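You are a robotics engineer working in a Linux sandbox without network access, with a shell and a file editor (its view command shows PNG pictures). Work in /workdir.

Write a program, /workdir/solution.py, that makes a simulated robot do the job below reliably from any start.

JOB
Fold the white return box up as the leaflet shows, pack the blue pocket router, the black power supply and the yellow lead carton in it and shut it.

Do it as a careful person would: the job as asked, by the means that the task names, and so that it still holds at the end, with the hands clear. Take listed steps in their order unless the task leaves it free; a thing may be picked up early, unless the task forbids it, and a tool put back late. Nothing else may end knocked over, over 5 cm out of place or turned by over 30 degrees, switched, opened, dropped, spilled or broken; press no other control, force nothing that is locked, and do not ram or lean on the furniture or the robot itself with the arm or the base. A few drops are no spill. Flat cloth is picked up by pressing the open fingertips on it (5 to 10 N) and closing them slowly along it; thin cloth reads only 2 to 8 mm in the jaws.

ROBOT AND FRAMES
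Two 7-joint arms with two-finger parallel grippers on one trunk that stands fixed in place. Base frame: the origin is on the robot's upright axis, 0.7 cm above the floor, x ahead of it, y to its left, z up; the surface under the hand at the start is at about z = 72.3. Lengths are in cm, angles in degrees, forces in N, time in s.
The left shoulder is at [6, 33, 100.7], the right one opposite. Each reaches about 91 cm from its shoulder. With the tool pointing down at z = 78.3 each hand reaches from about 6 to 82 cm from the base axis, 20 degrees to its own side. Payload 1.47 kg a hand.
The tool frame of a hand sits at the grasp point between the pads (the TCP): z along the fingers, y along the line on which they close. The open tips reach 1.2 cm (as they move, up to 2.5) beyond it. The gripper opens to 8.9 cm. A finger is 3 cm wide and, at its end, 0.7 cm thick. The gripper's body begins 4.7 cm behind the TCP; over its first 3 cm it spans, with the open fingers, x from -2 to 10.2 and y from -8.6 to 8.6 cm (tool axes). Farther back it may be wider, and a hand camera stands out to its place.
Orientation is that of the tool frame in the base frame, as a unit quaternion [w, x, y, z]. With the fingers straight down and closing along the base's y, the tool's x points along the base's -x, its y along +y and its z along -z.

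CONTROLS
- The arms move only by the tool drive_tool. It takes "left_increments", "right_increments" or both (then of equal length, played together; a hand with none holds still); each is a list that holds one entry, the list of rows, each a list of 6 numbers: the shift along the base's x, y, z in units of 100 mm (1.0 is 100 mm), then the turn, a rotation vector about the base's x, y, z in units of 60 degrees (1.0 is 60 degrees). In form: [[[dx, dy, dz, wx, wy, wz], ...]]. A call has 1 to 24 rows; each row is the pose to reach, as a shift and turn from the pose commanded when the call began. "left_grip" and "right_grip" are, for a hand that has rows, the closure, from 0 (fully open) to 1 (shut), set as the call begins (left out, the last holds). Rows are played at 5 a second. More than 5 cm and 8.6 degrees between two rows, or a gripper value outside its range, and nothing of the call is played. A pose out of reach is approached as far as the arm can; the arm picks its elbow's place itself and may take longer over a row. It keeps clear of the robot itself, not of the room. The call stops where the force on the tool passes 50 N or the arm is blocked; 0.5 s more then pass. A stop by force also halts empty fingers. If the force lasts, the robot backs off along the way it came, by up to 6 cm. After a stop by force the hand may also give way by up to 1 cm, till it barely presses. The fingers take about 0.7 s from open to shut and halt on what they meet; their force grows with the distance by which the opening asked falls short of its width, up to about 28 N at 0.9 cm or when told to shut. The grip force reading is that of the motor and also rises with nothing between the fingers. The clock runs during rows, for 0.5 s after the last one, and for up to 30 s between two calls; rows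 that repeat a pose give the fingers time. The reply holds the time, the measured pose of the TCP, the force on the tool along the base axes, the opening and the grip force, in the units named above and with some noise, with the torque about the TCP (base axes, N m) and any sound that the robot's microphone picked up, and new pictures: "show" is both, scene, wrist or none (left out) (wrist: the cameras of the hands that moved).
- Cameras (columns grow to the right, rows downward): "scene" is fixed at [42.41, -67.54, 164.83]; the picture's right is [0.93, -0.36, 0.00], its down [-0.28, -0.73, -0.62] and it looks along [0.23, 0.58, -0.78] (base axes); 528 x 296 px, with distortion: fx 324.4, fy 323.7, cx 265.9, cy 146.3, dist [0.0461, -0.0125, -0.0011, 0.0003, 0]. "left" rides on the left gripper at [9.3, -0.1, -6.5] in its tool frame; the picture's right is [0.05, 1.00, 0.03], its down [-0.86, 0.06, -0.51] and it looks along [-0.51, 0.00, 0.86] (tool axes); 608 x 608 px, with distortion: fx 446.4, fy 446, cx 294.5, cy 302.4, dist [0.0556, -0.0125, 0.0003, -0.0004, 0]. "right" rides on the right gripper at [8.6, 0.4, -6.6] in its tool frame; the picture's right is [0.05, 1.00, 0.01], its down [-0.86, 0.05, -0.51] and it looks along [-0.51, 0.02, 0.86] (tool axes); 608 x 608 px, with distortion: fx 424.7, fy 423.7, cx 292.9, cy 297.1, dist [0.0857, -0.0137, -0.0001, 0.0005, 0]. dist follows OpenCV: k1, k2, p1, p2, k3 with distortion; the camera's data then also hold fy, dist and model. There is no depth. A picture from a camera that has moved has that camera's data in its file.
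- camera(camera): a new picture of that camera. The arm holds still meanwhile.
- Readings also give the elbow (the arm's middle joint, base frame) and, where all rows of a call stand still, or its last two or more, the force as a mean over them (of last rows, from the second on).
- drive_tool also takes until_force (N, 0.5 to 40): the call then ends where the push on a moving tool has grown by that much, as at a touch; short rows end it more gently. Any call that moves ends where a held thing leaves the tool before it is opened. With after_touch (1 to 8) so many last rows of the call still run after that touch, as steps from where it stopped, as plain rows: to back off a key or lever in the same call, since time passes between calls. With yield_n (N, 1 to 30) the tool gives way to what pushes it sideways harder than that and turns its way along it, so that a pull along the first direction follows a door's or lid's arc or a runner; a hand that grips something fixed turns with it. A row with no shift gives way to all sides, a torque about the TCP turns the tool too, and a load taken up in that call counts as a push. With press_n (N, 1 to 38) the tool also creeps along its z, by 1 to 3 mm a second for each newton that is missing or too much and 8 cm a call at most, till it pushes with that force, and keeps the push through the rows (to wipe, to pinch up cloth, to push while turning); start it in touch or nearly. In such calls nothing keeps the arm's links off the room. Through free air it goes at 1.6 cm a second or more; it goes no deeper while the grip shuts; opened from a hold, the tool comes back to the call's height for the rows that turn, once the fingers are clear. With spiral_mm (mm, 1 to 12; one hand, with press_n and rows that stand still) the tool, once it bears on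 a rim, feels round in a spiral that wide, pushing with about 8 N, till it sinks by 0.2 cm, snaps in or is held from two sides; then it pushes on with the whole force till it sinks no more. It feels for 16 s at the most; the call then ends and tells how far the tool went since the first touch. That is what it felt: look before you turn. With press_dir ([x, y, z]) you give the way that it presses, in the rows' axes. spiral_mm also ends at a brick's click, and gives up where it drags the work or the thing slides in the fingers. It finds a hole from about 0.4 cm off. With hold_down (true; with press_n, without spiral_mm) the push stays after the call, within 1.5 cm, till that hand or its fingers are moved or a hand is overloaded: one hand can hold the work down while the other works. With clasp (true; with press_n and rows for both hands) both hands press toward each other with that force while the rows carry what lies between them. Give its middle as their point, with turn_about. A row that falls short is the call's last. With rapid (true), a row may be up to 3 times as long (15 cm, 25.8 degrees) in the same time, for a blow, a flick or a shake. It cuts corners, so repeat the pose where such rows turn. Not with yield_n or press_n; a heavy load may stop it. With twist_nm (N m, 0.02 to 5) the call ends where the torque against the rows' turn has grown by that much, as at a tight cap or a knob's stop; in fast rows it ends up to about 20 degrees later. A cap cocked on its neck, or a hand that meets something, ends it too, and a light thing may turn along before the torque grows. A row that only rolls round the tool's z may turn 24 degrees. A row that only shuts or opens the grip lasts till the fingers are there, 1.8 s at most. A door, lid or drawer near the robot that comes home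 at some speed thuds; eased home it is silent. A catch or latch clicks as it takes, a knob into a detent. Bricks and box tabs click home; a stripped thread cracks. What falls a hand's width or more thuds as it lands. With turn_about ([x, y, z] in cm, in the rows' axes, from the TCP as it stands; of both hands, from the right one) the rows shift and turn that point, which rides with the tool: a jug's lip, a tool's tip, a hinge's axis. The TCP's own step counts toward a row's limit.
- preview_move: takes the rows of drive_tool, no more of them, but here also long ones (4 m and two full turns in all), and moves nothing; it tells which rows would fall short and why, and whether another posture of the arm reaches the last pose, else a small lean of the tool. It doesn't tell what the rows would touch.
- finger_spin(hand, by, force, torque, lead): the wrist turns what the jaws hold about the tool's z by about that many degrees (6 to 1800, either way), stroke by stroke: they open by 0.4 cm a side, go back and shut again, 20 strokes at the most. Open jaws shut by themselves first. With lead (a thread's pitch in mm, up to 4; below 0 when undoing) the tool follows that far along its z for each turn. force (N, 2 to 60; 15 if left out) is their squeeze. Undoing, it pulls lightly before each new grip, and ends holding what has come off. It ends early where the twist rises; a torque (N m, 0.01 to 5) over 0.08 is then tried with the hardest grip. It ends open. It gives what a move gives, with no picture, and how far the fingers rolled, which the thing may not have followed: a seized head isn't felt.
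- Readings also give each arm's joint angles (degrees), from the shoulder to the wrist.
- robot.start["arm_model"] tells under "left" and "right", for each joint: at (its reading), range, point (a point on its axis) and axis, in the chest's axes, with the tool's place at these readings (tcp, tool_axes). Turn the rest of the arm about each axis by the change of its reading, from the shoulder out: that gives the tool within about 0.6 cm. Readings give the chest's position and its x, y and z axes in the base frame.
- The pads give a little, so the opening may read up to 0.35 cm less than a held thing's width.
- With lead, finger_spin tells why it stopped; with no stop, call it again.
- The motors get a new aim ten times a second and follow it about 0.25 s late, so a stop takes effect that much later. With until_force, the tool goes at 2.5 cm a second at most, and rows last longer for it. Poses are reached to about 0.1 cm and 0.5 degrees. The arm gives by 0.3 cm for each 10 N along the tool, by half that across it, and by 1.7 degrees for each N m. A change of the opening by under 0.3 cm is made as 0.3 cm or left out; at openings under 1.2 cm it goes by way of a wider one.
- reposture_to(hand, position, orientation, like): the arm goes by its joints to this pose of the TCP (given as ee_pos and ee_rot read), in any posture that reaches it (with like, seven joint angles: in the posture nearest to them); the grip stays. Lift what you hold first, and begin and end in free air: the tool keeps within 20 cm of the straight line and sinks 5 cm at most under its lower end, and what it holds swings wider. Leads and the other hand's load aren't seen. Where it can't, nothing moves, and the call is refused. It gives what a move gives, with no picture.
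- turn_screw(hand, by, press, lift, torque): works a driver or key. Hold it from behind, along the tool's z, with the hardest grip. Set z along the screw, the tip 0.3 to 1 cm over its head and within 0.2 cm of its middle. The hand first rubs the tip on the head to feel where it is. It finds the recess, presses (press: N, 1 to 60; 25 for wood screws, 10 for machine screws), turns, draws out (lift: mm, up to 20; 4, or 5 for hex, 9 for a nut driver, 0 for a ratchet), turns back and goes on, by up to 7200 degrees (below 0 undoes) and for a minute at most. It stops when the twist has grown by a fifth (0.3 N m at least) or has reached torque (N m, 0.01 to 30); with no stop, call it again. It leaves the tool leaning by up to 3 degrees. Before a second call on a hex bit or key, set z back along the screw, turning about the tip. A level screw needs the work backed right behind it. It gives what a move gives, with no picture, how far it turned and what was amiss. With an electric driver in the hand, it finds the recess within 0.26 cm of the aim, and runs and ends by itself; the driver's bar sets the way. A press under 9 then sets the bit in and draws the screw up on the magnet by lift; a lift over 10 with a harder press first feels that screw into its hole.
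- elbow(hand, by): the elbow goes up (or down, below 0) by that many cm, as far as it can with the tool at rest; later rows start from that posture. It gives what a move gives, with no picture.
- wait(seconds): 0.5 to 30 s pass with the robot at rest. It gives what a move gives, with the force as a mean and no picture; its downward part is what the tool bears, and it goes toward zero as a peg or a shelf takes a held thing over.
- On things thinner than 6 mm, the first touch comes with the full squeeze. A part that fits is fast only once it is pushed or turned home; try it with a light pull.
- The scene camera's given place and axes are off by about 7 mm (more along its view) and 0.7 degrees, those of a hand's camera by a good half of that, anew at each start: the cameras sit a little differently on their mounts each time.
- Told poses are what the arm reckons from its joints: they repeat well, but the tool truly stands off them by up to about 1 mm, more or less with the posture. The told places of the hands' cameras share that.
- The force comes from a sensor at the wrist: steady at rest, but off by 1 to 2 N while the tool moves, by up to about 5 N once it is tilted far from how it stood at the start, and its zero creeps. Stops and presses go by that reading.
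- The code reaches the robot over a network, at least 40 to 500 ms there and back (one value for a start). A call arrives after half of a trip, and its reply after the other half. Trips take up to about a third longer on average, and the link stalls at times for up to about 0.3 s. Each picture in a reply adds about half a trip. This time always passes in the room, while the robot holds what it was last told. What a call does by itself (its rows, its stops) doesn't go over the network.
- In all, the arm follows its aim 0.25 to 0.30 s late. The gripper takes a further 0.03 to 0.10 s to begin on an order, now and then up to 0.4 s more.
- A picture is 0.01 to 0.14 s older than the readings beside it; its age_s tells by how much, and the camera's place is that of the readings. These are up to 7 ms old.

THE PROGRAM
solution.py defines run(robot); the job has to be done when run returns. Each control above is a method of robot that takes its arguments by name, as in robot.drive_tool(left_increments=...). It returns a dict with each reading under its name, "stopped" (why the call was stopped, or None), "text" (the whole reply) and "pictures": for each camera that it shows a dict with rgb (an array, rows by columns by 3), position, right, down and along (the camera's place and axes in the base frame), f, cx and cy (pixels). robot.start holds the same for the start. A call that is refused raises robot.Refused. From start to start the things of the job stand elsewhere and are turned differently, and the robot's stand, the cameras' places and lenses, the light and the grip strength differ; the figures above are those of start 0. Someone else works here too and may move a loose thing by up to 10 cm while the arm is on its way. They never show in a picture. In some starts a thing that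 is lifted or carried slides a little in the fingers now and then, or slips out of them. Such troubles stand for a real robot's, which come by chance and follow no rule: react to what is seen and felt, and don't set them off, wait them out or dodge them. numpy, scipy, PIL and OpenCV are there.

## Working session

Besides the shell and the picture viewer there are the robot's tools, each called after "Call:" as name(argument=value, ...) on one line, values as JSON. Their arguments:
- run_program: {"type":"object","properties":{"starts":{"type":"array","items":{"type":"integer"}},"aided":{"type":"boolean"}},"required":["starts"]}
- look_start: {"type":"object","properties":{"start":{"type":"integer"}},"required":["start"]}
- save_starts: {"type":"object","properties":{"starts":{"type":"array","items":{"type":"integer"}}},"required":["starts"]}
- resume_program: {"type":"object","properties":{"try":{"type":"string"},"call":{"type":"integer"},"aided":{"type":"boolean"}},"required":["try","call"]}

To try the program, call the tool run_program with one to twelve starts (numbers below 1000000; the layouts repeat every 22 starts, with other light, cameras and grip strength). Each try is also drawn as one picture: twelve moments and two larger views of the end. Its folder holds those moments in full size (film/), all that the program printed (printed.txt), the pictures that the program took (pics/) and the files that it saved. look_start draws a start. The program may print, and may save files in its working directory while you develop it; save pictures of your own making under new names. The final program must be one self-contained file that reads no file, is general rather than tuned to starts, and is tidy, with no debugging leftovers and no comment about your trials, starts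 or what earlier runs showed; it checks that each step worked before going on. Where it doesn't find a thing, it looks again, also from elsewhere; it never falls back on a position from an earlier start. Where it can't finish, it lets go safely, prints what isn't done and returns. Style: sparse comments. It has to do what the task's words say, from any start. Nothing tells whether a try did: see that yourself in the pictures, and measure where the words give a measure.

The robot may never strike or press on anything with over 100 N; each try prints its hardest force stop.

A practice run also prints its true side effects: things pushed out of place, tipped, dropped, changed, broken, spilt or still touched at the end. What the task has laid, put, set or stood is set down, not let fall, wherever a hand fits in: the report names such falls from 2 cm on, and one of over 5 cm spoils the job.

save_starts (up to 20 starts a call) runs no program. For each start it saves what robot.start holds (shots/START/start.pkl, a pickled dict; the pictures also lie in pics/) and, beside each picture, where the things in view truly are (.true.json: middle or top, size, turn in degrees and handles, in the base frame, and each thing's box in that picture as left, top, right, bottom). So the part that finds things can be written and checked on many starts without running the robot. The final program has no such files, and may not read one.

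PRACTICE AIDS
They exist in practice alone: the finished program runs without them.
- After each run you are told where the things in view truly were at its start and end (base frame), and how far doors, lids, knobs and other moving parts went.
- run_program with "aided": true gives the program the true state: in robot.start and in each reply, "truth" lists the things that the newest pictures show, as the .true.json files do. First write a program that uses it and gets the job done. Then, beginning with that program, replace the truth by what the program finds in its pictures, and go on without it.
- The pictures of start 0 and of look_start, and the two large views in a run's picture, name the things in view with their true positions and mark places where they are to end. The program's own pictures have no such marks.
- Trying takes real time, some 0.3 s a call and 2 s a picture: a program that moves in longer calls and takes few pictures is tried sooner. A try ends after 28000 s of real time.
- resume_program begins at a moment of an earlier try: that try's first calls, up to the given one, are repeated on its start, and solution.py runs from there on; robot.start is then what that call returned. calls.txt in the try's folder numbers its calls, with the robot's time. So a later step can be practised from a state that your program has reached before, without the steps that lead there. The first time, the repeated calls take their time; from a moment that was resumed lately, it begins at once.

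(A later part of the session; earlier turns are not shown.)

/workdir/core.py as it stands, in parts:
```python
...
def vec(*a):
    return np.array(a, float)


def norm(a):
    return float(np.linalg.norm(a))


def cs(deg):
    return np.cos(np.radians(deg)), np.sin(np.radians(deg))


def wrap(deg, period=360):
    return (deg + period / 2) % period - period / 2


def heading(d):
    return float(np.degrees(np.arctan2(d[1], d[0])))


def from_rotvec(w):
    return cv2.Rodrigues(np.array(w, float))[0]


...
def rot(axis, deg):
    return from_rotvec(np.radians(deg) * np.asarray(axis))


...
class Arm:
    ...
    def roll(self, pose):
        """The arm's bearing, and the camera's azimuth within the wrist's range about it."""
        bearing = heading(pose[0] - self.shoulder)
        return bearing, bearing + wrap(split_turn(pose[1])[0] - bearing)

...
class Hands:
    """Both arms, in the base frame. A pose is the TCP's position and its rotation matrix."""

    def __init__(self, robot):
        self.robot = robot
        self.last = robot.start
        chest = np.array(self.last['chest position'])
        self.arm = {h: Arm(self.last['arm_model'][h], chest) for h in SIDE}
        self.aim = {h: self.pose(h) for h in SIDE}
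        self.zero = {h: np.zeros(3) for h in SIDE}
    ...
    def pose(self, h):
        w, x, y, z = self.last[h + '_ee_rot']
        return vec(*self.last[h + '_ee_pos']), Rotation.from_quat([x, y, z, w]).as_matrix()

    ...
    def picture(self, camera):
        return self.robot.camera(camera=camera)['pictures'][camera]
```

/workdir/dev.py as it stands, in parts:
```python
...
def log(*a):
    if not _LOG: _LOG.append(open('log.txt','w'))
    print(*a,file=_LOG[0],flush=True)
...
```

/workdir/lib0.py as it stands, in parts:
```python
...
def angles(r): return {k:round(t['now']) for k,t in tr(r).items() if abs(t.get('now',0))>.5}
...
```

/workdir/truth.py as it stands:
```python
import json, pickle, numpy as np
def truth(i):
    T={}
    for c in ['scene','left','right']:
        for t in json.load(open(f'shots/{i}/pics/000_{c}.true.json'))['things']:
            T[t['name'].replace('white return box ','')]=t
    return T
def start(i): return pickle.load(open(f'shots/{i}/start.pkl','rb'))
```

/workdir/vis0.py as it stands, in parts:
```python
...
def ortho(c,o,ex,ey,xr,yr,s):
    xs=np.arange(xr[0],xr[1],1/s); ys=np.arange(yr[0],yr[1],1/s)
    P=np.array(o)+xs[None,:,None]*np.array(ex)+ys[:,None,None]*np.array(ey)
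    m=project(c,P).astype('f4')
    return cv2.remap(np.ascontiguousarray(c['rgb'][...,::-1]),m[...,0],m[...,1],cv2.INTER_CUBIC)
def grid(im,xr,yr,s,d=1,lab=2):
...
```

View /workdir/v/a.png

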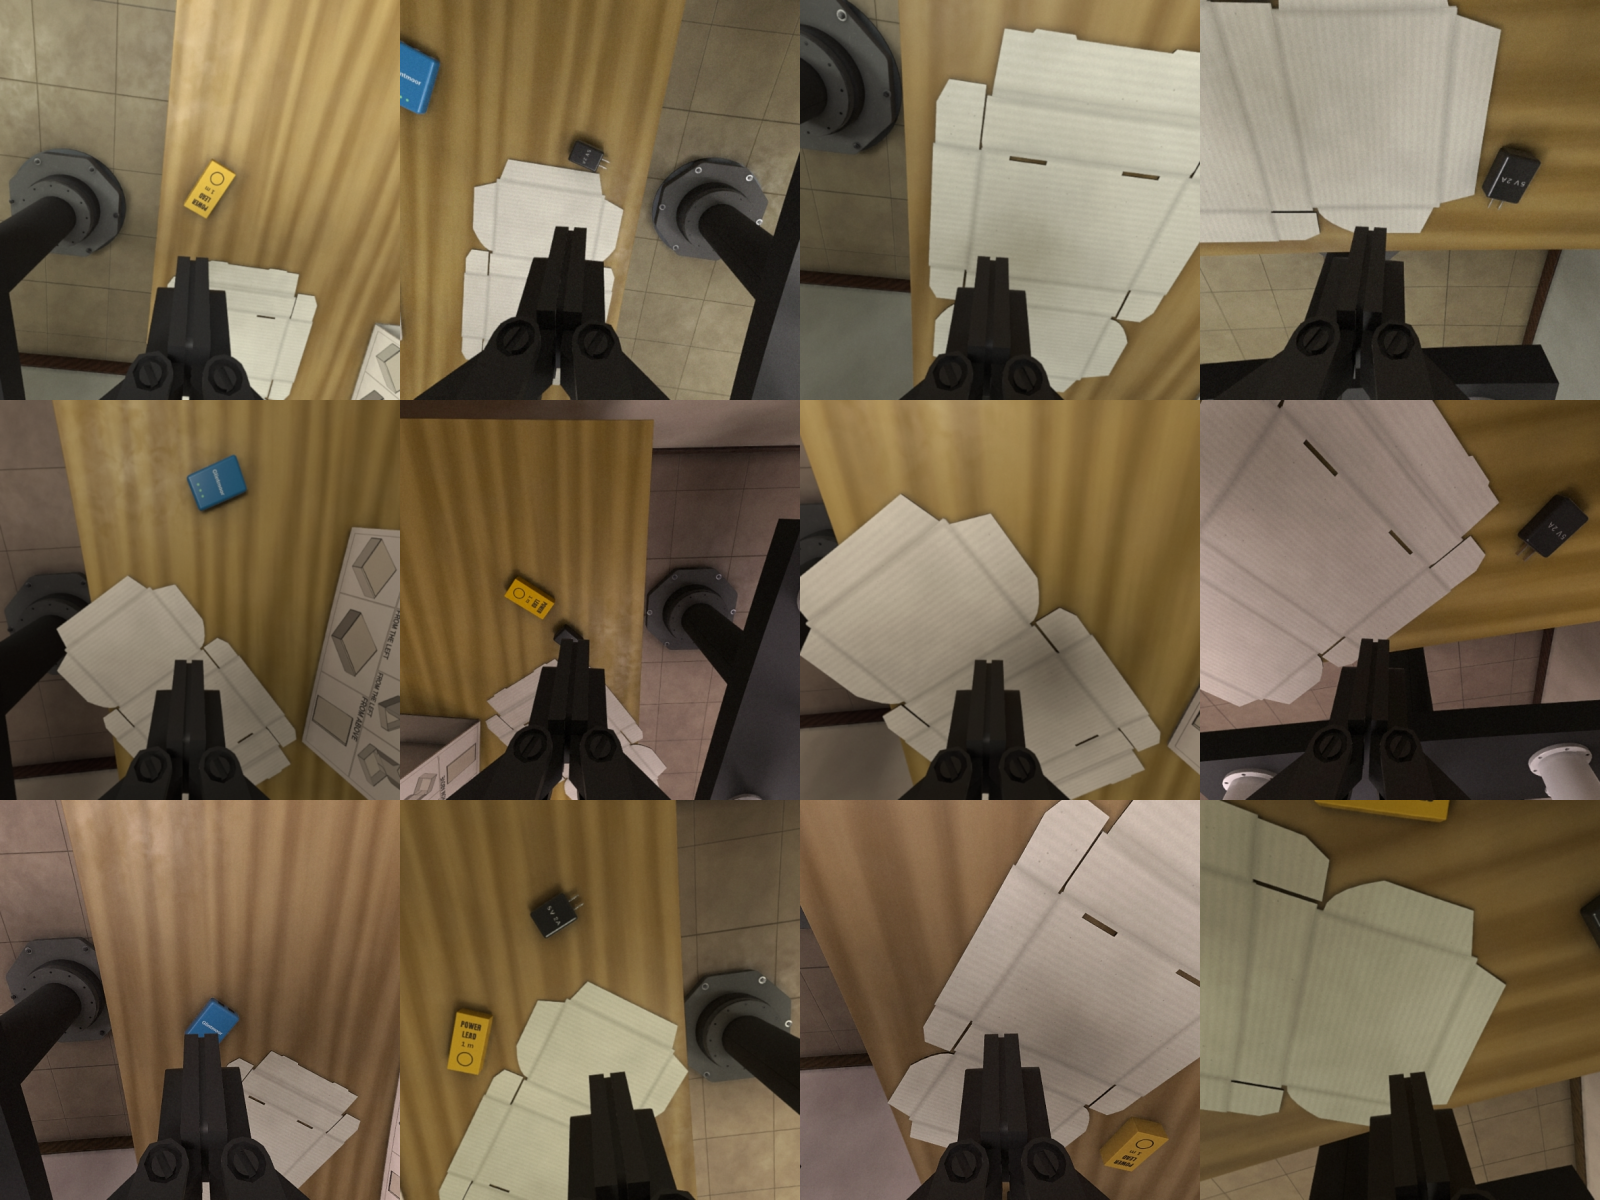

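```bash
cd /workdir
cat > /tmp/t.py <<'E'
import sys; sys.path.insert(0,'/workdir')
from truth import *; from vis0 import *; from core import *
np.set_printoptions(precision=0,suppress=True,linewidth=200)
print(np.array([[*start(i)['left_ee_pos'][:2],*start(i)['right_ee_pos'][:2]] for i in range(22)]).T)
D,T=pickle.load(open('runs/042_start20/survey.pkl','rb'))
o=np.array(T['white return box']['centre'])+[0,0,.15]; d=np.array(T['lid flap']['pivot'])-o; d[2]=0; d/=norm(d); u=np.cross(d,Z)
ims=[]
for k,xr in ((7,(-20,-4)),(6,(7,34))):
    ims.append(grid(ortho(D[k][1],o,d,u,xr,(2,16),30),xr,(2,16),30))
cv2.imwrite('v/a.png',np.hstack(ims))
E
python3 /tmp/t.py
```

```text
[[ 48.  44.  39.  45.  48.  46.  46.  46.  45.  46.  42.  45.  45.  40.  39.  39.  39.  45.  43.  43.  44.  45.]
 [  9.  14.   5.  12.  11.  21.   1.   7.  11.  -1.  19.  11.  12.  24.   4.   3.  25.  31.  16.  18.  14.  10.]
 [ 45.  41.  44.  39.  53.  43.  38.  42.  44.  43.  47.  42.  43.  44.  42.  42.  44.  58.  39.  42.  45.  43.]
 [-24. -30. -37. -32. -29. -16. -34. -33. -24. -40. -19. -19. -32. -15. -30. -33. -13. -17. -25. -19. -28. -33.]]
```

View /workdir/v/a.png

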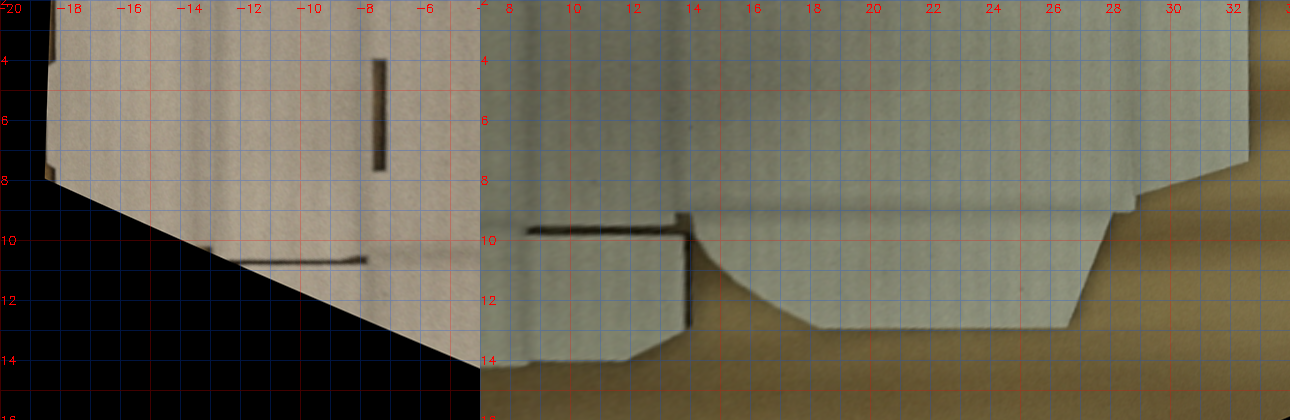

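```bash
cd /workdir && cat > vision.py <<'E'
def mirrored(half):
    return half + [(-u, v) for u, v in reversed(half)]


def box_panels():
    """The flat blank as name: (parent, point on the crease, way out from it, outline)."""
    panels = {
        'base': (None, (0, 8.15), (0, -1), mirrored([(10.15, -8.15), (10.15, 8.15)])),
        'front': ('base', (0, -8.15), (0, -1), mirrored([(10.3, -12.85), (10.3, -8.15)])),
        'top': ('front', (0, -12.85), (0, -1), mirrored([(9.85, -13.55), (9.85, -12.85)])),
        'inner': ('top', (0, -13.55), (0, -1), mirrored([(9.85, -18.05), (9.85, -13.55)])),
        'back': ('base', (0, 8.15), (0, 1), mirrored([(10.15, 8.15), (10.15, 12.85)])),
        'lid': ('back', (0, 12.85), (0, 1), mirrored([(9.7, 12.85), (9.7, 28.15)])),
        'flap': ('lid', (0, 28.15), (0, 1), mirrored([(9.15, 28.15), (8., 32.)]))}
    for s in (1, -1):
        for name, parent, crease, out, outline in (
                ('side', 'base', (10.15, 0), (1, 0), [(10.15, -7.7), (14.85, -7.7), (14.85, 7.85), (10.15, 7.85)]),
                ('front ear', ('side', s), (0, -7.7), (0, -1),
                 [(10.45, -13.6), (13.5, -13.6), (14.6, -11.6), (14.6, -7.7), (10.45, -7.7)]),
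                ('back ear', ('side', s), (0, 7.85), (0, 1),
                 [(10.45, 7.85), (14.7, 7.85), (14.7, 11.25), (13.6, 13.2), (10.45, 13.2)]),
                ('wing', 'lid', (9.7, 0), (1, 0),
                 [(9.7, 13.4), (10.45, 13.5), (11.3, 14.1), (12.05, 14.9), (12.85, 16.2), (13.6, 17.7), (13.6, 26.), (9.7, 27.5)]),
                ('tab', 'inner', (0, -18.05), (0, -1), [(4.2, -18.35), (7., -18.35), (7.3, -18.05), (3.9, -18.05)])):
            panels[name, s] = parent, (s * crease[0], crease[1]), (s * out[0], out[1]), [(s * u, v) for u, v in outline[::s]]
    return {name: (parent, vec(*crease, .15), vec(*out, 0), np.array([(u, v, .15) for u, v in outline]))
            for name, (parent, crease, out, outline) in panels.items()}


PANELS = box_panels()


def edge_points(outline, spacing=.5):
    """Points along a flat outline, with the outward direction at each."""
    points, outward = [], []
    for a, b in zip(outline, np.roll(outline, -1, 0)):
        n = int(norm(b - a) / spacing)
        for t in (np.arange(n) + .5) / max(n, 1):
            points.append(a + t * (b - a))
            outward.append(np.cross(b - a, Z) / norm(b - a))
    return np.array(points), np.array(outward)


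def within(outline, points, margin=0.):
    """Which points lie in a convex, anticlockwise outline."""
    d = (np.roll(outline, -1, 0) - outline)[:, :2]
    n = d[:, ::-1] * [1, -1] / np.linalg.norm(d, axis=1)[:, None]
    return (points[..., :2] @ n.T - (outline[:, :2] * n).sum(1) < margin).all(-1)


EDGES = [edge_points(panel[3]) for panel in PANELS.values()]
EDGE_PANEL = np.concatenate([np.full(len(e[0]), i) for i, e in enumerate(EDGES)])
EDGE_POINT, EDGE_OUT = (np.concatenate(part) for part in zip(*EDGES))


class Box(dict):
    """Place (x, y, z, yaw) and crease angles. Its frame has u away from the robot and v toward the lid."""

    def __missing__(self, key):
        return 0.

    def changed(self, values):
        return Box({**self, **values})

    def frame(self):
        c, s = cs(self['yaw'])
        m = np.sign(s) or 1
        return vec(self['x'], self['y'], self['z']), np.array([[m * s, c, 0], [-m * c, s, 0], [0, 0, 1]])

    def to_base(self, p):
        origin, axes = self.frame()
        return origin + np.asarray(p, float) @ axes.T

    def from_base(self, p):
        origin, axes = self.frame()
        return (p - origin) @ axes

    def placements(self):
        placed = {None: self.frame()}
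        for name, (parent, crease, out, _) in PANELS.items():
            t, R = placed[parent]
            if self[name]:
                Q = rot((out[1], -out[0], 0), self[name])
                t, R = t + R @ (crease - Q @ crease), R @ Q
            placed[name] = t, R
        return tuple(np.array(part) for part in zip(*[placed[name] for name in PANELS]))

    def first_hit(self, eye, points):
        """Where each ray from the eye first meets the card, as a share of the way to its point."""
        first = np.full(len(points), np.inf)
        for t, R, panel in zip(*self.placements(), PANELS.values()):
            e, d = (eye - t) @ R, (points - eye) @ R
            share = (.15 + .15 * np.sign(e[2] - .15) - e[2]) / np.where(abs(d[:, 2]) < 1e-9, 1e-9, d[:, 2])
            hit = (share > 0) & within(panel[3], e + share[:, None] * d, .02)
            first = np.minimum(first, np.where(hit, share, np.inf))
        return first


class View:
    """One picture. Its mount holds the correction of that camera's place and turn, shared by all its views."""

    def __init__(self, name, picture, mount, pose=None, opening=0.):
        self.name, self.data, self.mount = name, picture, mount
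        self.axes = np.array([picture['right'], picture['down'], picture['along']]).T
        self.rgb = cv2.GaussianBlur(picture['rgb'].astype('f4'), (0, 0), .8) + 4
        self.light = self.rgb @ np.float32([.1, .2, .7])
        self.clear = np.zeros(self.light.shape, 'f4')
        self.clear[3:-3, 3:-3] = 1
        if pose is not None:
            self.hide_fingers(pose, opening / 2)

    def hide_fingers(self, pose, gap):
        slabs = [(2.7, gap - .3, gap + 1.6, 1.9), (-1.2, gap - .3, gap + 2., 2.),
                 (-2.4, gap - 2, gap + 4.5, 2.4), (-4.7, -.1, gap + 7, 2.6)]
        for s in (1, -1):
            for pair in zip(slabs, slabs[1:]):
                corners = [(x, s * y, z) for z, y0, y1, half in pair for y in (y0, y1) for x in (half, -half)]
                pixels = self.project(pose[0] + np.array(corners) @ pose[1].T)
                cv2.fillConvexPoly(self.clear, cv2.convexHull(np.int32(pixels)), 0)

    def eye(self):
        return self.data['position'] + self.axes @ self.mount[:3]

    def turned_axes(self):
        return self.axes @ from_rotvec(np.radians(self.mount[3:]))

    def project(self, points):
        c = self.data
        d = (points - self.eye()) @ self.turned_axes()
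        x, y = (d[..., i] / np.maximum(d[..., 2], .1) for i in (0, 1))
        r2 = np.minimum(x * x + y * y, 2)
        k1, k2, p1, p2, k3 = c.get('dist', np.zeros(5))
        g = 1 + r2 * (k1 + r2 * (k2 + r2 * k3))
        return np.stack([c['f'] * (x * g + 2 * p1 * x * y + p2 * (r2 + 2 * x * x)) + c['cx'],
                         c.get('fy', c['f']) * (y * g + p1 * (r2 + 2 * y * y) + 2 * p2 * x * y) + c['cy']], -1)

    def sample(self, image, pixels):
        pixels = np.clip(pixels, -9, 9999).astype('f4')
        return cv2.remap(image, pixels[..., 0], pixels[..., 1], cv2.INTER_LINEAR, borderMode=cv2.BORDER_REPLICATE)

    def plan(self, points):
        """The colours on a grid of points, and where they can be seen."""
        pixels = self.project(points)
        return self.sample(self.rgb, pixels), self.sample(self.clear, pixels) > .99

    def find_edges(self, image, pixels, normals, reach):
        """Where the image falls most steeply along each normal, and by what share of its level."""
        steps = np.arange(-int(reach.max()) - 2, int(reach.max()) + 3)
        lines = pixels[:, None] + steps[:, None] * normals[:, None]
        profile = self.sample(image, lines)
        fall = profile[:, :-2] - profile[:, 2:]
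        off = abs(steps[1:-1]) / reach[:, None]
        clear = ((self.sample(self.clear, lines)[:, 1:-1] > .99) | (off > 1)).all(1)
        rows, best = np.arange(len(fall)), np.clip(np.argmax(fall * (1 - .5 * off ** 2) * (off <= 1), 1), 1, fall.shape[1] - 2)
        a, b, c = (fall[rows, best + k] for k in (-1, 0, 1))
        shift = steps[1:-1][best] + np.clip(.5 * (c - a) / np.maximum(2 * b - a - c, 1e-6), -1, 1)
        return pixels + shift[:, None] * normals, b / profile[rows, best] * ((b >= a) & (b >= c)), clear


def grid(xs, ys, z):
    return np.stack(np.broadcast_arrays(xs[:, None], ys[None], z), -1)


def slopes(views, points, feature, scale):
    """The mean over the views of a feature's gradient on the table, with strong and faint edges made alike."""
    total, count = 0, 0
    for view in views:
        rgb, seen = view.plan(points)
        seen = cv2.erode(np.uint8(seen), np.ones((5, 5)))[..., None]
        g = np.stack(np.gradient(cv2.GaussianBlur(feature(np.log(rgb)), (0, 0), .8)), -1)
        size = np.linalg.norm(g, axis=-1, keepdims=True)
        total, count = total + seen * g * size / (size ** 2 + scale ** 2), count + seen
    return np.float32(total / np.maximum(count, 1))


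def search_blank(views, z):
    """The flat blank's rough place: where its outline best meets edges from light to dark."""
    xs, ys = np.arange(0, 112, .5), np.arange(-80, 80, .5)
    field = cv2.GaussianBlur(slopes(views, grid(xs, ys, z + .3), lambda c: c[..., 2], .06), (0, 0), 2)[::2, ::2]
    outer = ~np.any([within(panel[3], EDGE_POINT + 1.2 * EDGE_OUT, .3) for panel in PANELS.values()], 0)
    points, outward = EDGE_POINT[outer][::2] - 7 * Y, EDGE_OUT[outer][::2]
    best = -np.inf, None
    for yaw in np.arange(-178.5, 180, 3):
        R = rot(Z, yaw - 90)
        score = -sum(field[30 + i:82 + i, 30 + j:130 + j] @ n[:2]
                     for (i, j, _), n in zip(np.int32(np.round(points @ R.T)), np.float32(outward @ R.T)))
        i, j = np.unravel_index(score.argmax(), score.shape)
        if score[i, j] > best[0]:
            x, y, _ = vec(30 + i, j - 50, 0) - 7 * R @ Y
            best = score[i, j], Box(x=x, y=y, z=z, yaw=yaw)
    return best[1]


def match_outline(box, view, reach):
    """Pairs the box's outline against its background with edges in the picture."""
    t, R = (part[EDGE_PANEL] for part in box.placements())
    eye = view.eye()
    facing = np.einsum('ni,ni->n', eye - t, R[:, :, 2]) - .15
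    local = EDGE_POINT + .15 * np.sign(facing)[:, None] * Z
    points, out = t + np.einsum('nij,nj->ni', R, local), np.einsum('nij,nj->ni', R, EDGE_OUT)
    distance = np.linalg.norm(points - eye, axis=1)
    along = np.cross(R[:, :, 2], out)
    across = np.cross(along, points - eye)
    across *= (np.sign(np.einsum('ni,ni->n', across, out)) / np.linalg.norm(across, axis=1))[:, None]
    use = (abs(facing) / distance > .1) & (box.first_hit(eye, points) > 1 - .4 / distance)
    for beyond in (.3, .7):
        use &= np.isinf(box.first_hit(eye, points + beyond * across))
    pixels = view.project(points)
    use &= view.sample(view.clear, pixels[None])[0] > .99
    if not use.any():
        return None
    pixels, points = pixels[use], points[use]
    normals = (view.project(points + .1 * along[use]) - pixels)[:, ::-1] * [1, -1]
    sense = np.sign(((view.project(points + .1 * across[use]) - pixels) * normals).sum(1))
    normals *= (sense / np.linalg.norm(normals, axis=1))[:, None]
    found, strength, clear = view.find_edges(view.light, pixels, normals, np.maximum(3, reach * view.data['f'] / distance[use]))
    return dict(panel=EDGE_PANEL[use][clear], local=local[use][clear], found=found[clear], normals=normals[clear],
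                weight=np.clip(strength[clear] / .06 - .5, 0, 1))


def misfit(box, view, match):
    t, R = (part[match['panel']] for part in box.placements())
    return ((view.project(t + np.einsum('nij,nj->ni', R, match['local'])) - match['found']) * match['normals']).sum(1)


def robust_step(residuals, x, weight, spread, scale):
    """One Gauss-Newton step that discounts outliers; spread tells how far each unknown may be from zero."""
    r = residuals(x)
    J = np.array([(residuals(x + d) - r) / .01 for d in np.eye(len(x)) * .01]).T
    step = np.zeros(len(x))
    for _ in range(5):
        w = weight / (1 + ((r + J @ step) / scale) ** 2) ** 2 / (2 * scale) ** 2
        step = -np.linalg.solve(J.T @ (w[:, None] * J) + np.diag(spread ** -2.), J.T @ (w * r) + x / spread ** 2)
    return x + step


def fit_box(box, views, free, reaches=(1.5, 1., .6, .4, .25), calibrate=False):
    """Fits the free values (name: spread) to the views. Also gives the share of the outline that was found."""
    mounts = list({view.name: view.mount for view in views}.values()) if calibrate else []
    spread = np.array(list(free.values()) + [.4] * 6 * len(mounts))
    x = np.concatenate([np.zeros(len(free))] + mounts)

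    def apply(x):
        for mount, values in zip(mounts, x[len(free):].reshape(-1, 6)):
            mount[:] = values
        return box.changed({name: box[name] + d for name, d in zip(free, x)})

    def residuals(x):
        now = apply(x)
        return np.concatenate([misfit(now, view, match) for view, match in matches])

    for reach in reaches:
        matches = [(view, match_outline(apply(x), view, reach)) for view in views]
        matches = [(view, match) for view, match in matches if match]
        if sum(len(match['panel']) for _, match in matches) < 30:
            return box, 0.
        weight = np.concatenate([match['weight'] for _, match in matches])
        x = robust_step(residuals, x, weight, spread, max(1.5, 8 * reach))
    return apply(x), float(np.mean((abs(residuals(x)) < 2) * weight))


def find_table_edge(views, z):
    """The table's near edge, where the dull floor gives way to wood: a point on it and the way in."""
    xs, ys = np.arange(5, 75, .4), np.arange(-60, 60, .4)
    field = slopes(views, grid(xs, ys, z), lambda c: c[..., 0] - c[..., 2], .04)[..., 0]
    starts, slants = np.arange(18, 60, .2), np.arange(-.3, .3, .004)
    rows = np.clip(np.round((starts[:, None, None] + slants[:, None] * ys - xs[0]) / .4), 0, len(xs) - 1).astype(int)
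    score = field[rows, np.arange(len(ys))].sum(-1)
    i, j = np.unravel_index(score.argmax(), score.shape)
    return vec(starts[i], 0, z), vec(1, -slants[j], 0) / np.hypot(1, slants[j])


E
cat > tv.py <<'E'
import pickle,time,sys
exec(open('core.py').read()+open('vision.py').read())
np.set_printoptions(precision=2,suppress=True,linewidth=200)
from truth import truth
def load(i):
    D,T=pickle.load(open(f'runs/042_start{i}/survey.pkl','rb')); M={c:np.zeros(6) for c in ('left','right','scene')}
    return [View(c,p,M[c],q,w) for c,p,q,_,w in D],T,M
def tbox(T):
    o=np.array(T['white return box']['centre']); d=np.array(T['lid flap']['centre'])-T['inner wall']['centre']
    return Box(x=o[0],y=o[1],z=o[2]-.15,yaw=heading(d))
def draw(b,v,reach=.3):
    im=np.ascontiguousarray(v.data['rgb'][...,::-1]); im[v.clear<.5]//=2; im[v.clear<.5,0]+=60; m=match_outline(b,v,reach)
    if m:
        r=misfit(b,v,m)
        for f,n,e,w in zip(m['found'],m['normals'],r,m['weight']): cv2.circle(im,tuple(np.int32(np.round((f+e*n)*16))),24,(0,200,0) if abs(e)<2 and w>.5 else (0,0,255),-1,cv2.LINE_AA,4)
    return im
POSE=dict(x=3,y=3,z=1,yaw=5)
if __name__=='__main__':
    acc={}
    for i in (0,2,11,13,16,20,21):
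        Vs,T,M=load(i); t=tbox(T); t0=time.time(); e=lambda b:np.array([b[k]-t[k] for k in t])
        b=search_blank(Vs[:2]+Vs[3:6],73); t1=time.time()
        b1,q1=fit_box(b,Vs[:2]+Vs[3:6],POSE,calibrate=True)
        b2,q=fit_box(b1,Vs[:2]+Vs[3:],POSE,calibrate=True); t2=time.time()
        p,n=find_table_edge(Vs[3:],b2['z'])
        print(i,e(b),e(b1),round(q1,2),e(b2),round(q,2),M['left'],round(p[0],1),round(heading(n),1),'%.1f %.1f'%(t1-t0,t2-t1))
        for v in Vs[6:]:
            m=match_outline(b2,v,.3); r=misfit(b2,v,m)
            for k,l,x,w in zip(m['panel'],m['local'],r,m['weight']):
                n=list(PANELS)[k]; j=np.argmin(np.linalg.norm(EDGE_POINT[:,:2]-l[:2],axis=1)+(EDGE_PANEL!=k)); o=EDGE_OUT[j]
                if w>.9: acc.setdefault((n if isinstance(n,str) else n[0],round(abs(o[0]),1),round(o[1],1)+0),[]).append(-x*norm(b2.to_base(l)-v.eye())/v.data['f'])
    print('; '.join(f'{k[0]} {k[1]},{k[2]}: {np.median(a):.2f}' for k,a in sorted(acc.items())))
E
python3 tv.py
```

```text
0 [-0.35  0.38  0.65  1.12] [-0.02  0.03  0.1  -0.06] 0.82 [-0.05  0.06 -0.05  0.1 ] 0.8 [ 0.07 -0.02 -0.24 -0.13 -0.16  0.55] 46.4 -4.3 0.3 0.7
2 [ 1.44  0.55 -0.75 -1.07] [0.01 0.1  0.45 0.07] 0.85 [0.01 0.16 0.56 0.1 ] 0.89 [-0.17  0.59 -0.3  -0.03 -0.05  0.05] 45.4 -4.1 0.3 0.8
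11 [-0.48  0.43 -0.85  0.83] [ 0.08  0.08 -0.34 -0.08] 0.93 [-0.04  0.05 -0.14 -0.08] 0.89 [-0.19 -0.09 -0.5   0.07 -0.27 -0.23] 23.6 -3.9 0.3 0.8
13 [ 0.16 -0.55 -0.35 -0.34] [-0.01  0.1  -0.27  0.06] 0.86 [-0.07  0.06 -0.05  0.05] 0.87 [ 0.22 -0.09 -0.91  0.09  0.05  0.02] 40.0 5.3 0.3 0.7
16 [-0.08  0.38  0.85  0.27] [-0.09 -0.05  0.65 -0.04] 0.91 [-0.02 -0.1   0.46  0.02] 0.88 [ 0.03  0.25  0.68  0.01 -0.25  0.16] 41.6 7.1 0.3 0.8
20 [0.28 0.   0.25 0.13] [-0.04  0.06  0.5   0.14] 0.89 [0.04 0.12 0.42 0.14] 0.84 [0.63 0.44 0.15 0.03 0.27 0.3 ] 44.6 8.9 0.3 0.8
21 [-0.04  0.37 -0.75  0.53] [-0.16 -0.01  0.16 -0.03] 0.83 [-0.1  -0.04  0.16 -0.09] 0.84 [ 0.04  0.15  0.05 -0.3   0.05  0.17] 39.4 1.8 0.3 0.8
back ear 0.0,1.0: 0.02; back ear 0.9,0.5: 0.00; back ear 1.0,0.0: -0.05; flap 0.0,1.0: 0.00; flap 1.0,0.3: 0.07; front 0.0,-1.0: 0.15; front ear 0.0,-1.0: 0.27; front ear 0.9,-0.5: 0.22; front ear 1.0,0.0: 0.06; inner 0.0,-1.0: 0.01; inner 1.0,0.0: -0.08; lid 0.0,1.0: 0.05; lid 1.0,0.0: 0.09; side 0.0,-1.0: 0.15; side 0.0,1.0: -0.00; side 1.0,0.0: -0.01; tab 0.0,-1.0: 0.01; top 1.0,0.0: 0.00; wing 0.1,-1.0: -0.08; wing 0.4,0.9: -0.02; wing 0.6,-0.8: -0.06; wing 0.7,-0.7: -0.06; wing 0.9,-0.5: -0.04; wing 0.9,-0.4: -0.02; wing 1.0,0.0: -0.00
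```

```bash
cd /workdir && sed -i 's/\[(10.45, -13.6), (13.5, -13.6), (14.6, -11.6), (14.6, -7.7), (10.45, -7.7)\]/[(10.45, -13.87), (13.6, -13.87), (14.66, -11.9), (14.66, -7.7), (10.45, -7.7)]/; s/(14.7, 7.85), (14.7, 11.25)/(14.66, 7.85), (14.66, 11.3)/' vision.py
cat > /tmp/t.py <<'E'
import sys; sys.path.insert(0,'/workdir')
from tv import *
from truth import start
N=['blue pocket router','black power supply','yellow lead carton']
rows={n:[] for n in N+['wood']}; rel={n:[] for n in N}
def feat(c): c=np.log(c); return np.stack([c[...,0]-c[...,1],c[...,2]-c[...,1],c[...,1]],-1)
def stat(v,T,tag):
    o=np.array(T['white return box']['centre']); c,s=v.plan(grid(o[0]+np.arange(-8,8,.5),o[1]+np.arange(-8,8,.5),o[2]))
    if s.sum()<50: return
    wh=np.median(c[s],0)
    for n in N:
        if n not in T: continue
        p=np.array(T[n]['centre']); g=np.arange(-8,8,.25); P=grid(p[0]+g,p[1]+g,p[2]+1); c,s=v.plan(P); r=np.linalg.norm(P[...,:2]-p[:2],axis=-1)
        if not s[r<1.5].all(): continue
        a=np.median(feat(c[r<1.5]/wh),0); w=feat(c[(r>6)&s]/wh); w=w[w[:,0]-w[:,1]>.3]
        if len(w)<1000: continue
        rows[n].append(a); rows['wood'].append(np.median(w,0)); rel[n].append(a-np.median(w,0))
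        if n==N[2]: print(tag,v.name[0],a,np.median(w,0),end=' | ')
for i in (0,2,11,13,16,20,21):
    Vs,T,M=load(i)
    for v in Vs[3:5]: stat(v,T,i)
for i in range(30):
    if i%22 in (2,7,8,1,17,21,11): continue
    stat(View('scene',start(i)['pictures']['scene'],np.zeros(6)),truth(i),i)
print()
for n in rows: print(n,len(rows[n]),np.percentile(rows[n],[0,10,50,90,100],axis=0).T.round(2).tolist())
E
python3 /tmp/t.py | sed 's/  */ /g'
```

```text
2 r [ 0.19 -0.6 -0.3 ] [ 0.19 -0.33 -0.62] | 11 r [ 0.17 -1.03 -0.15] [ 0.3 -0.33 -0.53] | 21 r [ 0.22 -1.11 -0.24] [ 0.21 -0.39 -0.59] | 0 s [ 0.03 -0.02 -0.51] [ 0.15 -0.4 -0.46] | 3 s [ 0.31 -0.97 -0.5 ] [ 0.22 -0.23 -0.76] | 4 s [ 0.28 -1.55 -0.52] [ 0.3 -0.14 -0.77] | 5 s [ 0.27 -1.67 -0.38] [ 0.25 -0.3 -0.56] | 6 s [ 0.22 -0.63 -0.11] [ 0.18 -0.14 -0.41] | 9 s [ 0.31 -1.43 -0.25] [ 0.4 -0.28 -0.42] | 12 s [ 0.24 -0.98 0.02] [ 0.28 -0.06 -0.41] | 13 s [ 0.23 -2.13 -0.41] [ 0.16 -0.64 -0.66] | 15 s [ 0.27 -0.95 -0.62] [ 0.27 -0.48 -0.59] | 16 s [ 0.18 -2.41 0.02] [ 0.39 -0.39 -0.53] | 18 s [ 0.19 -2.05 0.01] [ 0.3 -0.25 -0.43] | 19 s [ 0.35 -1.28 -0.56] [ 0.29 -0.26 -0.93] | 20 s [ 0.33 -1.65 -0.32] [ 0.15 -0.42 -0.41] | 22 s [ 0.26 -0.71 -0.16] [ 0.25 -0.45 -0.56] | 25 s [ 0.11 -0.18 -0.86] [ 0.2 -0.29 -0.79] | 26 s [ 0.2 -1.52 -0.25] [ 0.19 -0.32 -0.46] | 27 s [ 0.15 -0.5 -0.39] [ 0.31 -0.13 -0.49] | 28 s [ 0.18 -0.88 0.01] [ 0.24 -0.19 -0.15] | 
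blue pocket router 18 [[-0.93, -0.77, -0.59, -0.14, 0.21], [-0.06, 0.16, 0.43, 0.52, 0.63], [-1.02, -0.7, -0.5, -0.33, -0.15]]
black power supply 21 [[-0.04, 0.0, 0.05, 0.16, 0.24], [-0.29, -0.13, -0.02, 0.05, 0.1], [-1.78, -1.69, -1.34, -1.04, -0.74]]
yellow lead carton 21 [[0.03, 0.15, 0.22, 0.31, 0.35], [-2.41, -2.05, -1.03, -0.5, -0.02], [-0.86, -0.56, -0.3, 0.01, 0.02]]
wood 60 [[0.14, 0.15, 0.24, 0.35, 0.43], [-0.64, -0.43, -0.28, -0.13, -0.06], [-0.93, -0.8, -0.56, -0.21, -0.04]]
```

```bash
cd /workdir && cat >> vision.py <<'E'
class Thing:
    """A thing to pack: its rough size, how like it a colour is (as logs), and its place in the box."""

    def __init__(self, name, length, width, likeness, least, slot, across):
        self.name, self.usual, self.likeness, self.least = name, vec(length, width), likeness, least
        self.slot, self.across = slot, across
        self.at, self.yaw, self.size = None, 0., self.usual

    def outline(self):
        corners = np.array([(a, b, 0) for a in (-.5, 0, .5) for b in (-.5, 0, .5)]) * (*self.size, 0)
        return self.at + corners @ rot(Z, self.yaw).T


def things_to_pack():
    return [Thing('blue pocket router', 8.2, 5.6, lambda c: c[..., 2] - c[..., 0], .25, (-4.5, .3), False),
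            Thing('black power supply', 5.6, 4., lambda c: -c.max(-1) - .5 * abs(c[..., 2] - c[..., 0]), .45, (3.8, -2.5), True),
            Thing('yellow lead carton', 9., 4.5, lambda c: 1.3 * c[..., 1] - c[..., 2], .25, (3.8, 3.1), True)]


def spot_thing(view, white, thing, edge, around=None):
    """The best match for a thing in one view, as (merit, place, yaw, size), or None."""
    step, (corner, inward) = .2, edge
    z = corner[2] + 1.1
    middle, half = ((58, 0), (40, 72)) if around is None else (around, (20, 20))
    points = grid(*[np.arange(m - h, m + h, step) for m, h in zip(middle, half)], z)
    rgb, seen = view.plan(points)
    usable = seen & ((points - corner) @ inward > -1.5)
    like = cv2.morphologyEx(np.float32(thing.likeness(np.log(rgb / white))), cv2.MORPH_CLOSE, np.ones((3, 3)))
    disc = cv2.getStructuringElement(cv2.MORPH_ELLIPSE, (7, 7))
    best = None
    for level in thing.least + np.arange(-.4, 1., .08):
        mask = cv2.morphologyEx(np.uint8((like > level) & usable), cv2.MORPH_OPEN, np.ones((3, 3)))
        for contour in cv2.findContours(mask, cv2.RETR_LIST, cv2.CHAIN_APPROX_SIMPLE)[0]:
            if not .6 < cv2.contourArea(contour) * step ** 2 / thing.usual.prod() < 2.3:
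                continue
            blob = cv2.morphologyEx(cv2.drawContours(0 * mask, [contour], 0, 1, -1), cv2.MORPH_OPEN, disc)
            near = cv2.dilate(blob, disc)
            ring = (cv2.dilate(near, disc, iterations=2) > near) & usable
            if not blob.any() or not ring.any() or not seen[near > 0].all():
                continue
            inside, outside = np.median(like[blob > 0]), np.median(like[ring])
            centre, size, yaw = cv2.minAreaRect(np.float32(points[blob > 0][:, :2]))
            filled = blob.sum() * step ** 2 / np.prod(np.add(size, step))
            ray = (vec(*centre, z) - view.eye()) @ rot(Z, yaw)
            size = np.add(size, step / 2) - 1.8 * abs(ray[:2] / ray[2])
            if size[0] < size[1]:
                size, yaw = size[::-1], yaw + 90
            error = abs(np.log(np.maximum(size, .1) / thing.usual)).max()
            if inside < thing.least or inside - outside < .18 or filled < .75 or error > .3:
                continue
            merit = filled - error + min(inside - outside, .8) - .5 * abs((level - outside) / (inside - outside) - .45)
            if best is None or merit > best[0]:
                best = merit, vec(*centre, corner[2]), yaw, size
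    return best


def wood_seen(view, white, points, edge):
    """Where on a grid this view shows bare table."""
    rgb, seen = view.plan(points)
    warmth = np.log(rgb[..., 0] / white[0]) - np.log(rgb[..., 2] / white[2])
    depth = (points - edge[0]) @ edge[1]
    sample = seen & (depth > 2) & (depth < 30) & (warmth > .15)
    return seen & (warmth > .55 * np.median(warmth[sample])) if sample.any() else sample


def card_colour(view, box):
    rgb, seen = view.plan(box.to_base(grid(np.arange(-8, 8.), np.arange(-16, 30.), .3)))
    return rgb[seen]


E
cat > /tmp/t.py <<'E'
import sys; sys.path.insert(0,'/workdir')
from tv import *
from truth import start
def rep(v,wh,T,edge):
    o=[]
    for th in things_to_pack():
        t=T.get(th.name); r=spot_thing(v,wh,th,edge)
        vis=v.plan(grid(t['centre'][0]+np.arange(-4,4.1),t['centre'][1]+np.arange(-4,4.1),t['centre'][2]))[1].all()
        if r is None: o.append('MISS' if vis else '-')
        else: o.append('%.1f/%d/%.1f,%.1f'%(norm((r[1]-t['centre'])[:2]),wrap(r[2]-t['yaw'],180),*(r[3]-sorted(t['size'])[:0:-1])))
    return ' '.join(o)
ims=[]
for i in (0,2,11,13,16,20,21):
    Vs,T,M=load(i); b,q=fit_box(tbox(T),Vs[:2]+Vs[3:],POSE,calibrate=True); edge=find_table_edge(Vs[3:],b['z'])
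    W={c:np.median(np.concatenate([card_colour(v,b) for v in Vs[3:] if v.name==c]),0) for c in M}
    t0=time.time(); print(i,' | '.join(rep(v,W[v.name],T,edge) for v in Vs[3:]),round(time.time()-t0,1))
    P=grid(np.arange(20,90,.5),np.arange(-70,70,.5),b['z']); ims.append(np.uint8(255*np.stack([wood_seen(v,W[v.name],P,edge) for v in Vs[3:6]],-1))[::-1,::-1])
cv2.imwrite('v/a.png',np.vstack([np.hstack(ims[:4]),np.hstack(ims[3:])]))
for i in range(30):
    if i%22 in (2,7,8,1,17,21,11): continue
    v=View('scene',start(i)['pictures']['scene'],np.zeros(6)); T=truth(i); b=search_blank([v],73); b,q=fit_box(b,[v],POSE); b['z']=T['white return box']['centre'][2]-.15; edge=find_table_edge([v],b['z'])
    print(i,round(norm(b.frame()[0]-T['white return box']['centre']),1),round(edge[0][0]),rep(v,np.median(card_colour(v,b),0),T,edge),end=' | ')
E
python3 /tmp/t.py
```

```text
0 - - 0.3/-89/0.1,0.2 | - 1.0/86/-1.1,0.6 - | 0.1/89/-0.0,0.1 0.9/84/-1.6,0.6 MISS | - - - | - - - | - - - | - 0.9/89/-0.9,0.1 - 1.6
2 - - - | - 0.7/88/-1.3,0.3 0.2/89/0.4,0.2 | 0.6/-89/0.0,0.1 1.3/88/-1.7,0.7 0.3/89/0.2,0.1 | - - - | - - - | - - - | - - - 1.4
11 - 0.5/-89/-1.0,0.1 - | 0.2/-88/-0.3,-0.1 - - | 0.1/-88/-0.1,-0.1 0.6/-89/-1.3,0.3 0.1/-88/0.6,0.9 | - 0.6/-89/-0.7,0.1 - | - - - | - 0.4/88/-1.8,0.7 - | - - - 1.6
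13 0.0/89/0.0,0.1 - - | - - 0.1/89/0.5,0.3 | 0.2/89/0.2,-0.1 0.9/85/-1.4,0.1 3.2/46/-1.5,-0.2 | - - - | - - - | - - - | - 0.9/88/-1.2,0.2 - 1.4
16 - - 0.2/-89/0.2,0.3 | 0.1/-89/0.2,-0.1 0.9/-88/-0.7,0.2 - | 0.3/-88/0.1,0.4 0.6/88/-1.6,-0.4 0.4/89/0.3,0.6 | - - - | - - - | - - - | - - - 1.3
20 0.1/-89/-0.0,-0.2 - - | - 1.2/89/-1.6,-0.0 - | 0.1/-89/0.1,0.2 0.3/89/-1.7,-0.0 0.3/89/-0.4,-0.2 | - - - | - - - | - - - | - - - 1.2
21 - - - | - 0.7/-89/-1.4,0.1 0.2/89/0.2,0.1 | MISS 0.8/-89/-2.1,0.4 0.2/-88/0.2,0.1 | - - - | - - - | - - - | - - - 1.5
0 1.5 18 1.5/88/0.0,0.1 40.4/8/-0.9,-0.2 MISS | 3 0.7 43 0.1/89/-0.3,-0.1 1.7/88/-1.6,0.4 0.9/-89/-0.2,0.2 | 4 1.9 40 MISS 1.5/-88/-1.4,-0.1 1.9/-90/-0.2,-0.2 | 5 0.7 53 0.9/-89/0.1,0.2 0.9/-83/-1.8,-0.1 0.9/88/-0.2,-0.2 | 6 0.8 40 0.6/88/-0.2,0.1 0.5/-86/-1.9,-0.0 1.3/89/0.2,0.3 | 9 0.4 34 MISS 0.3/88/-1.4,-0.1 0.5/-89/-0.0,0.2 | 10 0.6 43 1.1/-89/0.2,0.4 0.6/86/-1.2,0.3 0.7/-85/1.5,0.8 | 12 1.5 18 1.7/-88/0.3,0.4 2.1/-87/-1.8,-0.2 1.5/-88/0.4,0.5 | 13 0.7 43 0.8/89/0.3,-0.1 1.5/85/-1.3,-0.0 1.2/-88/0.5,0.5 | 14 1.8 41 MISS 2.2/-89/-1.6,-0.1 1.9/-87/0.0,0.7 | 15 1.3 49 1.1/-89/-0.1,-0.1 2.0/88/-1.9,-0.5 2.0/87/0.1,0.6 | 16 0.4 41 0.3/-88/0.1,0.2 0.4/88/-0.8,0.2 0.4/89/0.2,0.5 | 18 1.4 42 1.3/88/0.1,0.1 0.6/88/-1.7,0.4 1.7/89/-0.1,-0.1 | 19 1.1 45 MISS 2.2/-88/-1.9,-0.1 3.2/87/-0.2,0.3 | 20 0.7 42 1.3/89/0.2,0.2 1.1/89/-1.8,-0.1 1.2/89/-0.4,-0.2 | 22 1.1 45 MISS 1.3/-87/-1.2,0.5 0.4/-89/0.4,0.2 | 25 0.7 44 0.5/89/-0.1,-0.1 117.8/-58/-1.4,0.0 MISS | 26 1.3 18 0.8/-88/-0.3,0.1 2.2/-88/-1.9,0.1 1.6/-90/-0.5,-0.5 | 27 0.4 59 0.2/89/0.4,0.3 0.9/89/-2.0,-0.2 MISS | 28 0.9 40 2.0/88/-0.6,-0.4 1.7/88/-1.9,-0.3 0.5/-89/-0.1,0.2 | 
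```

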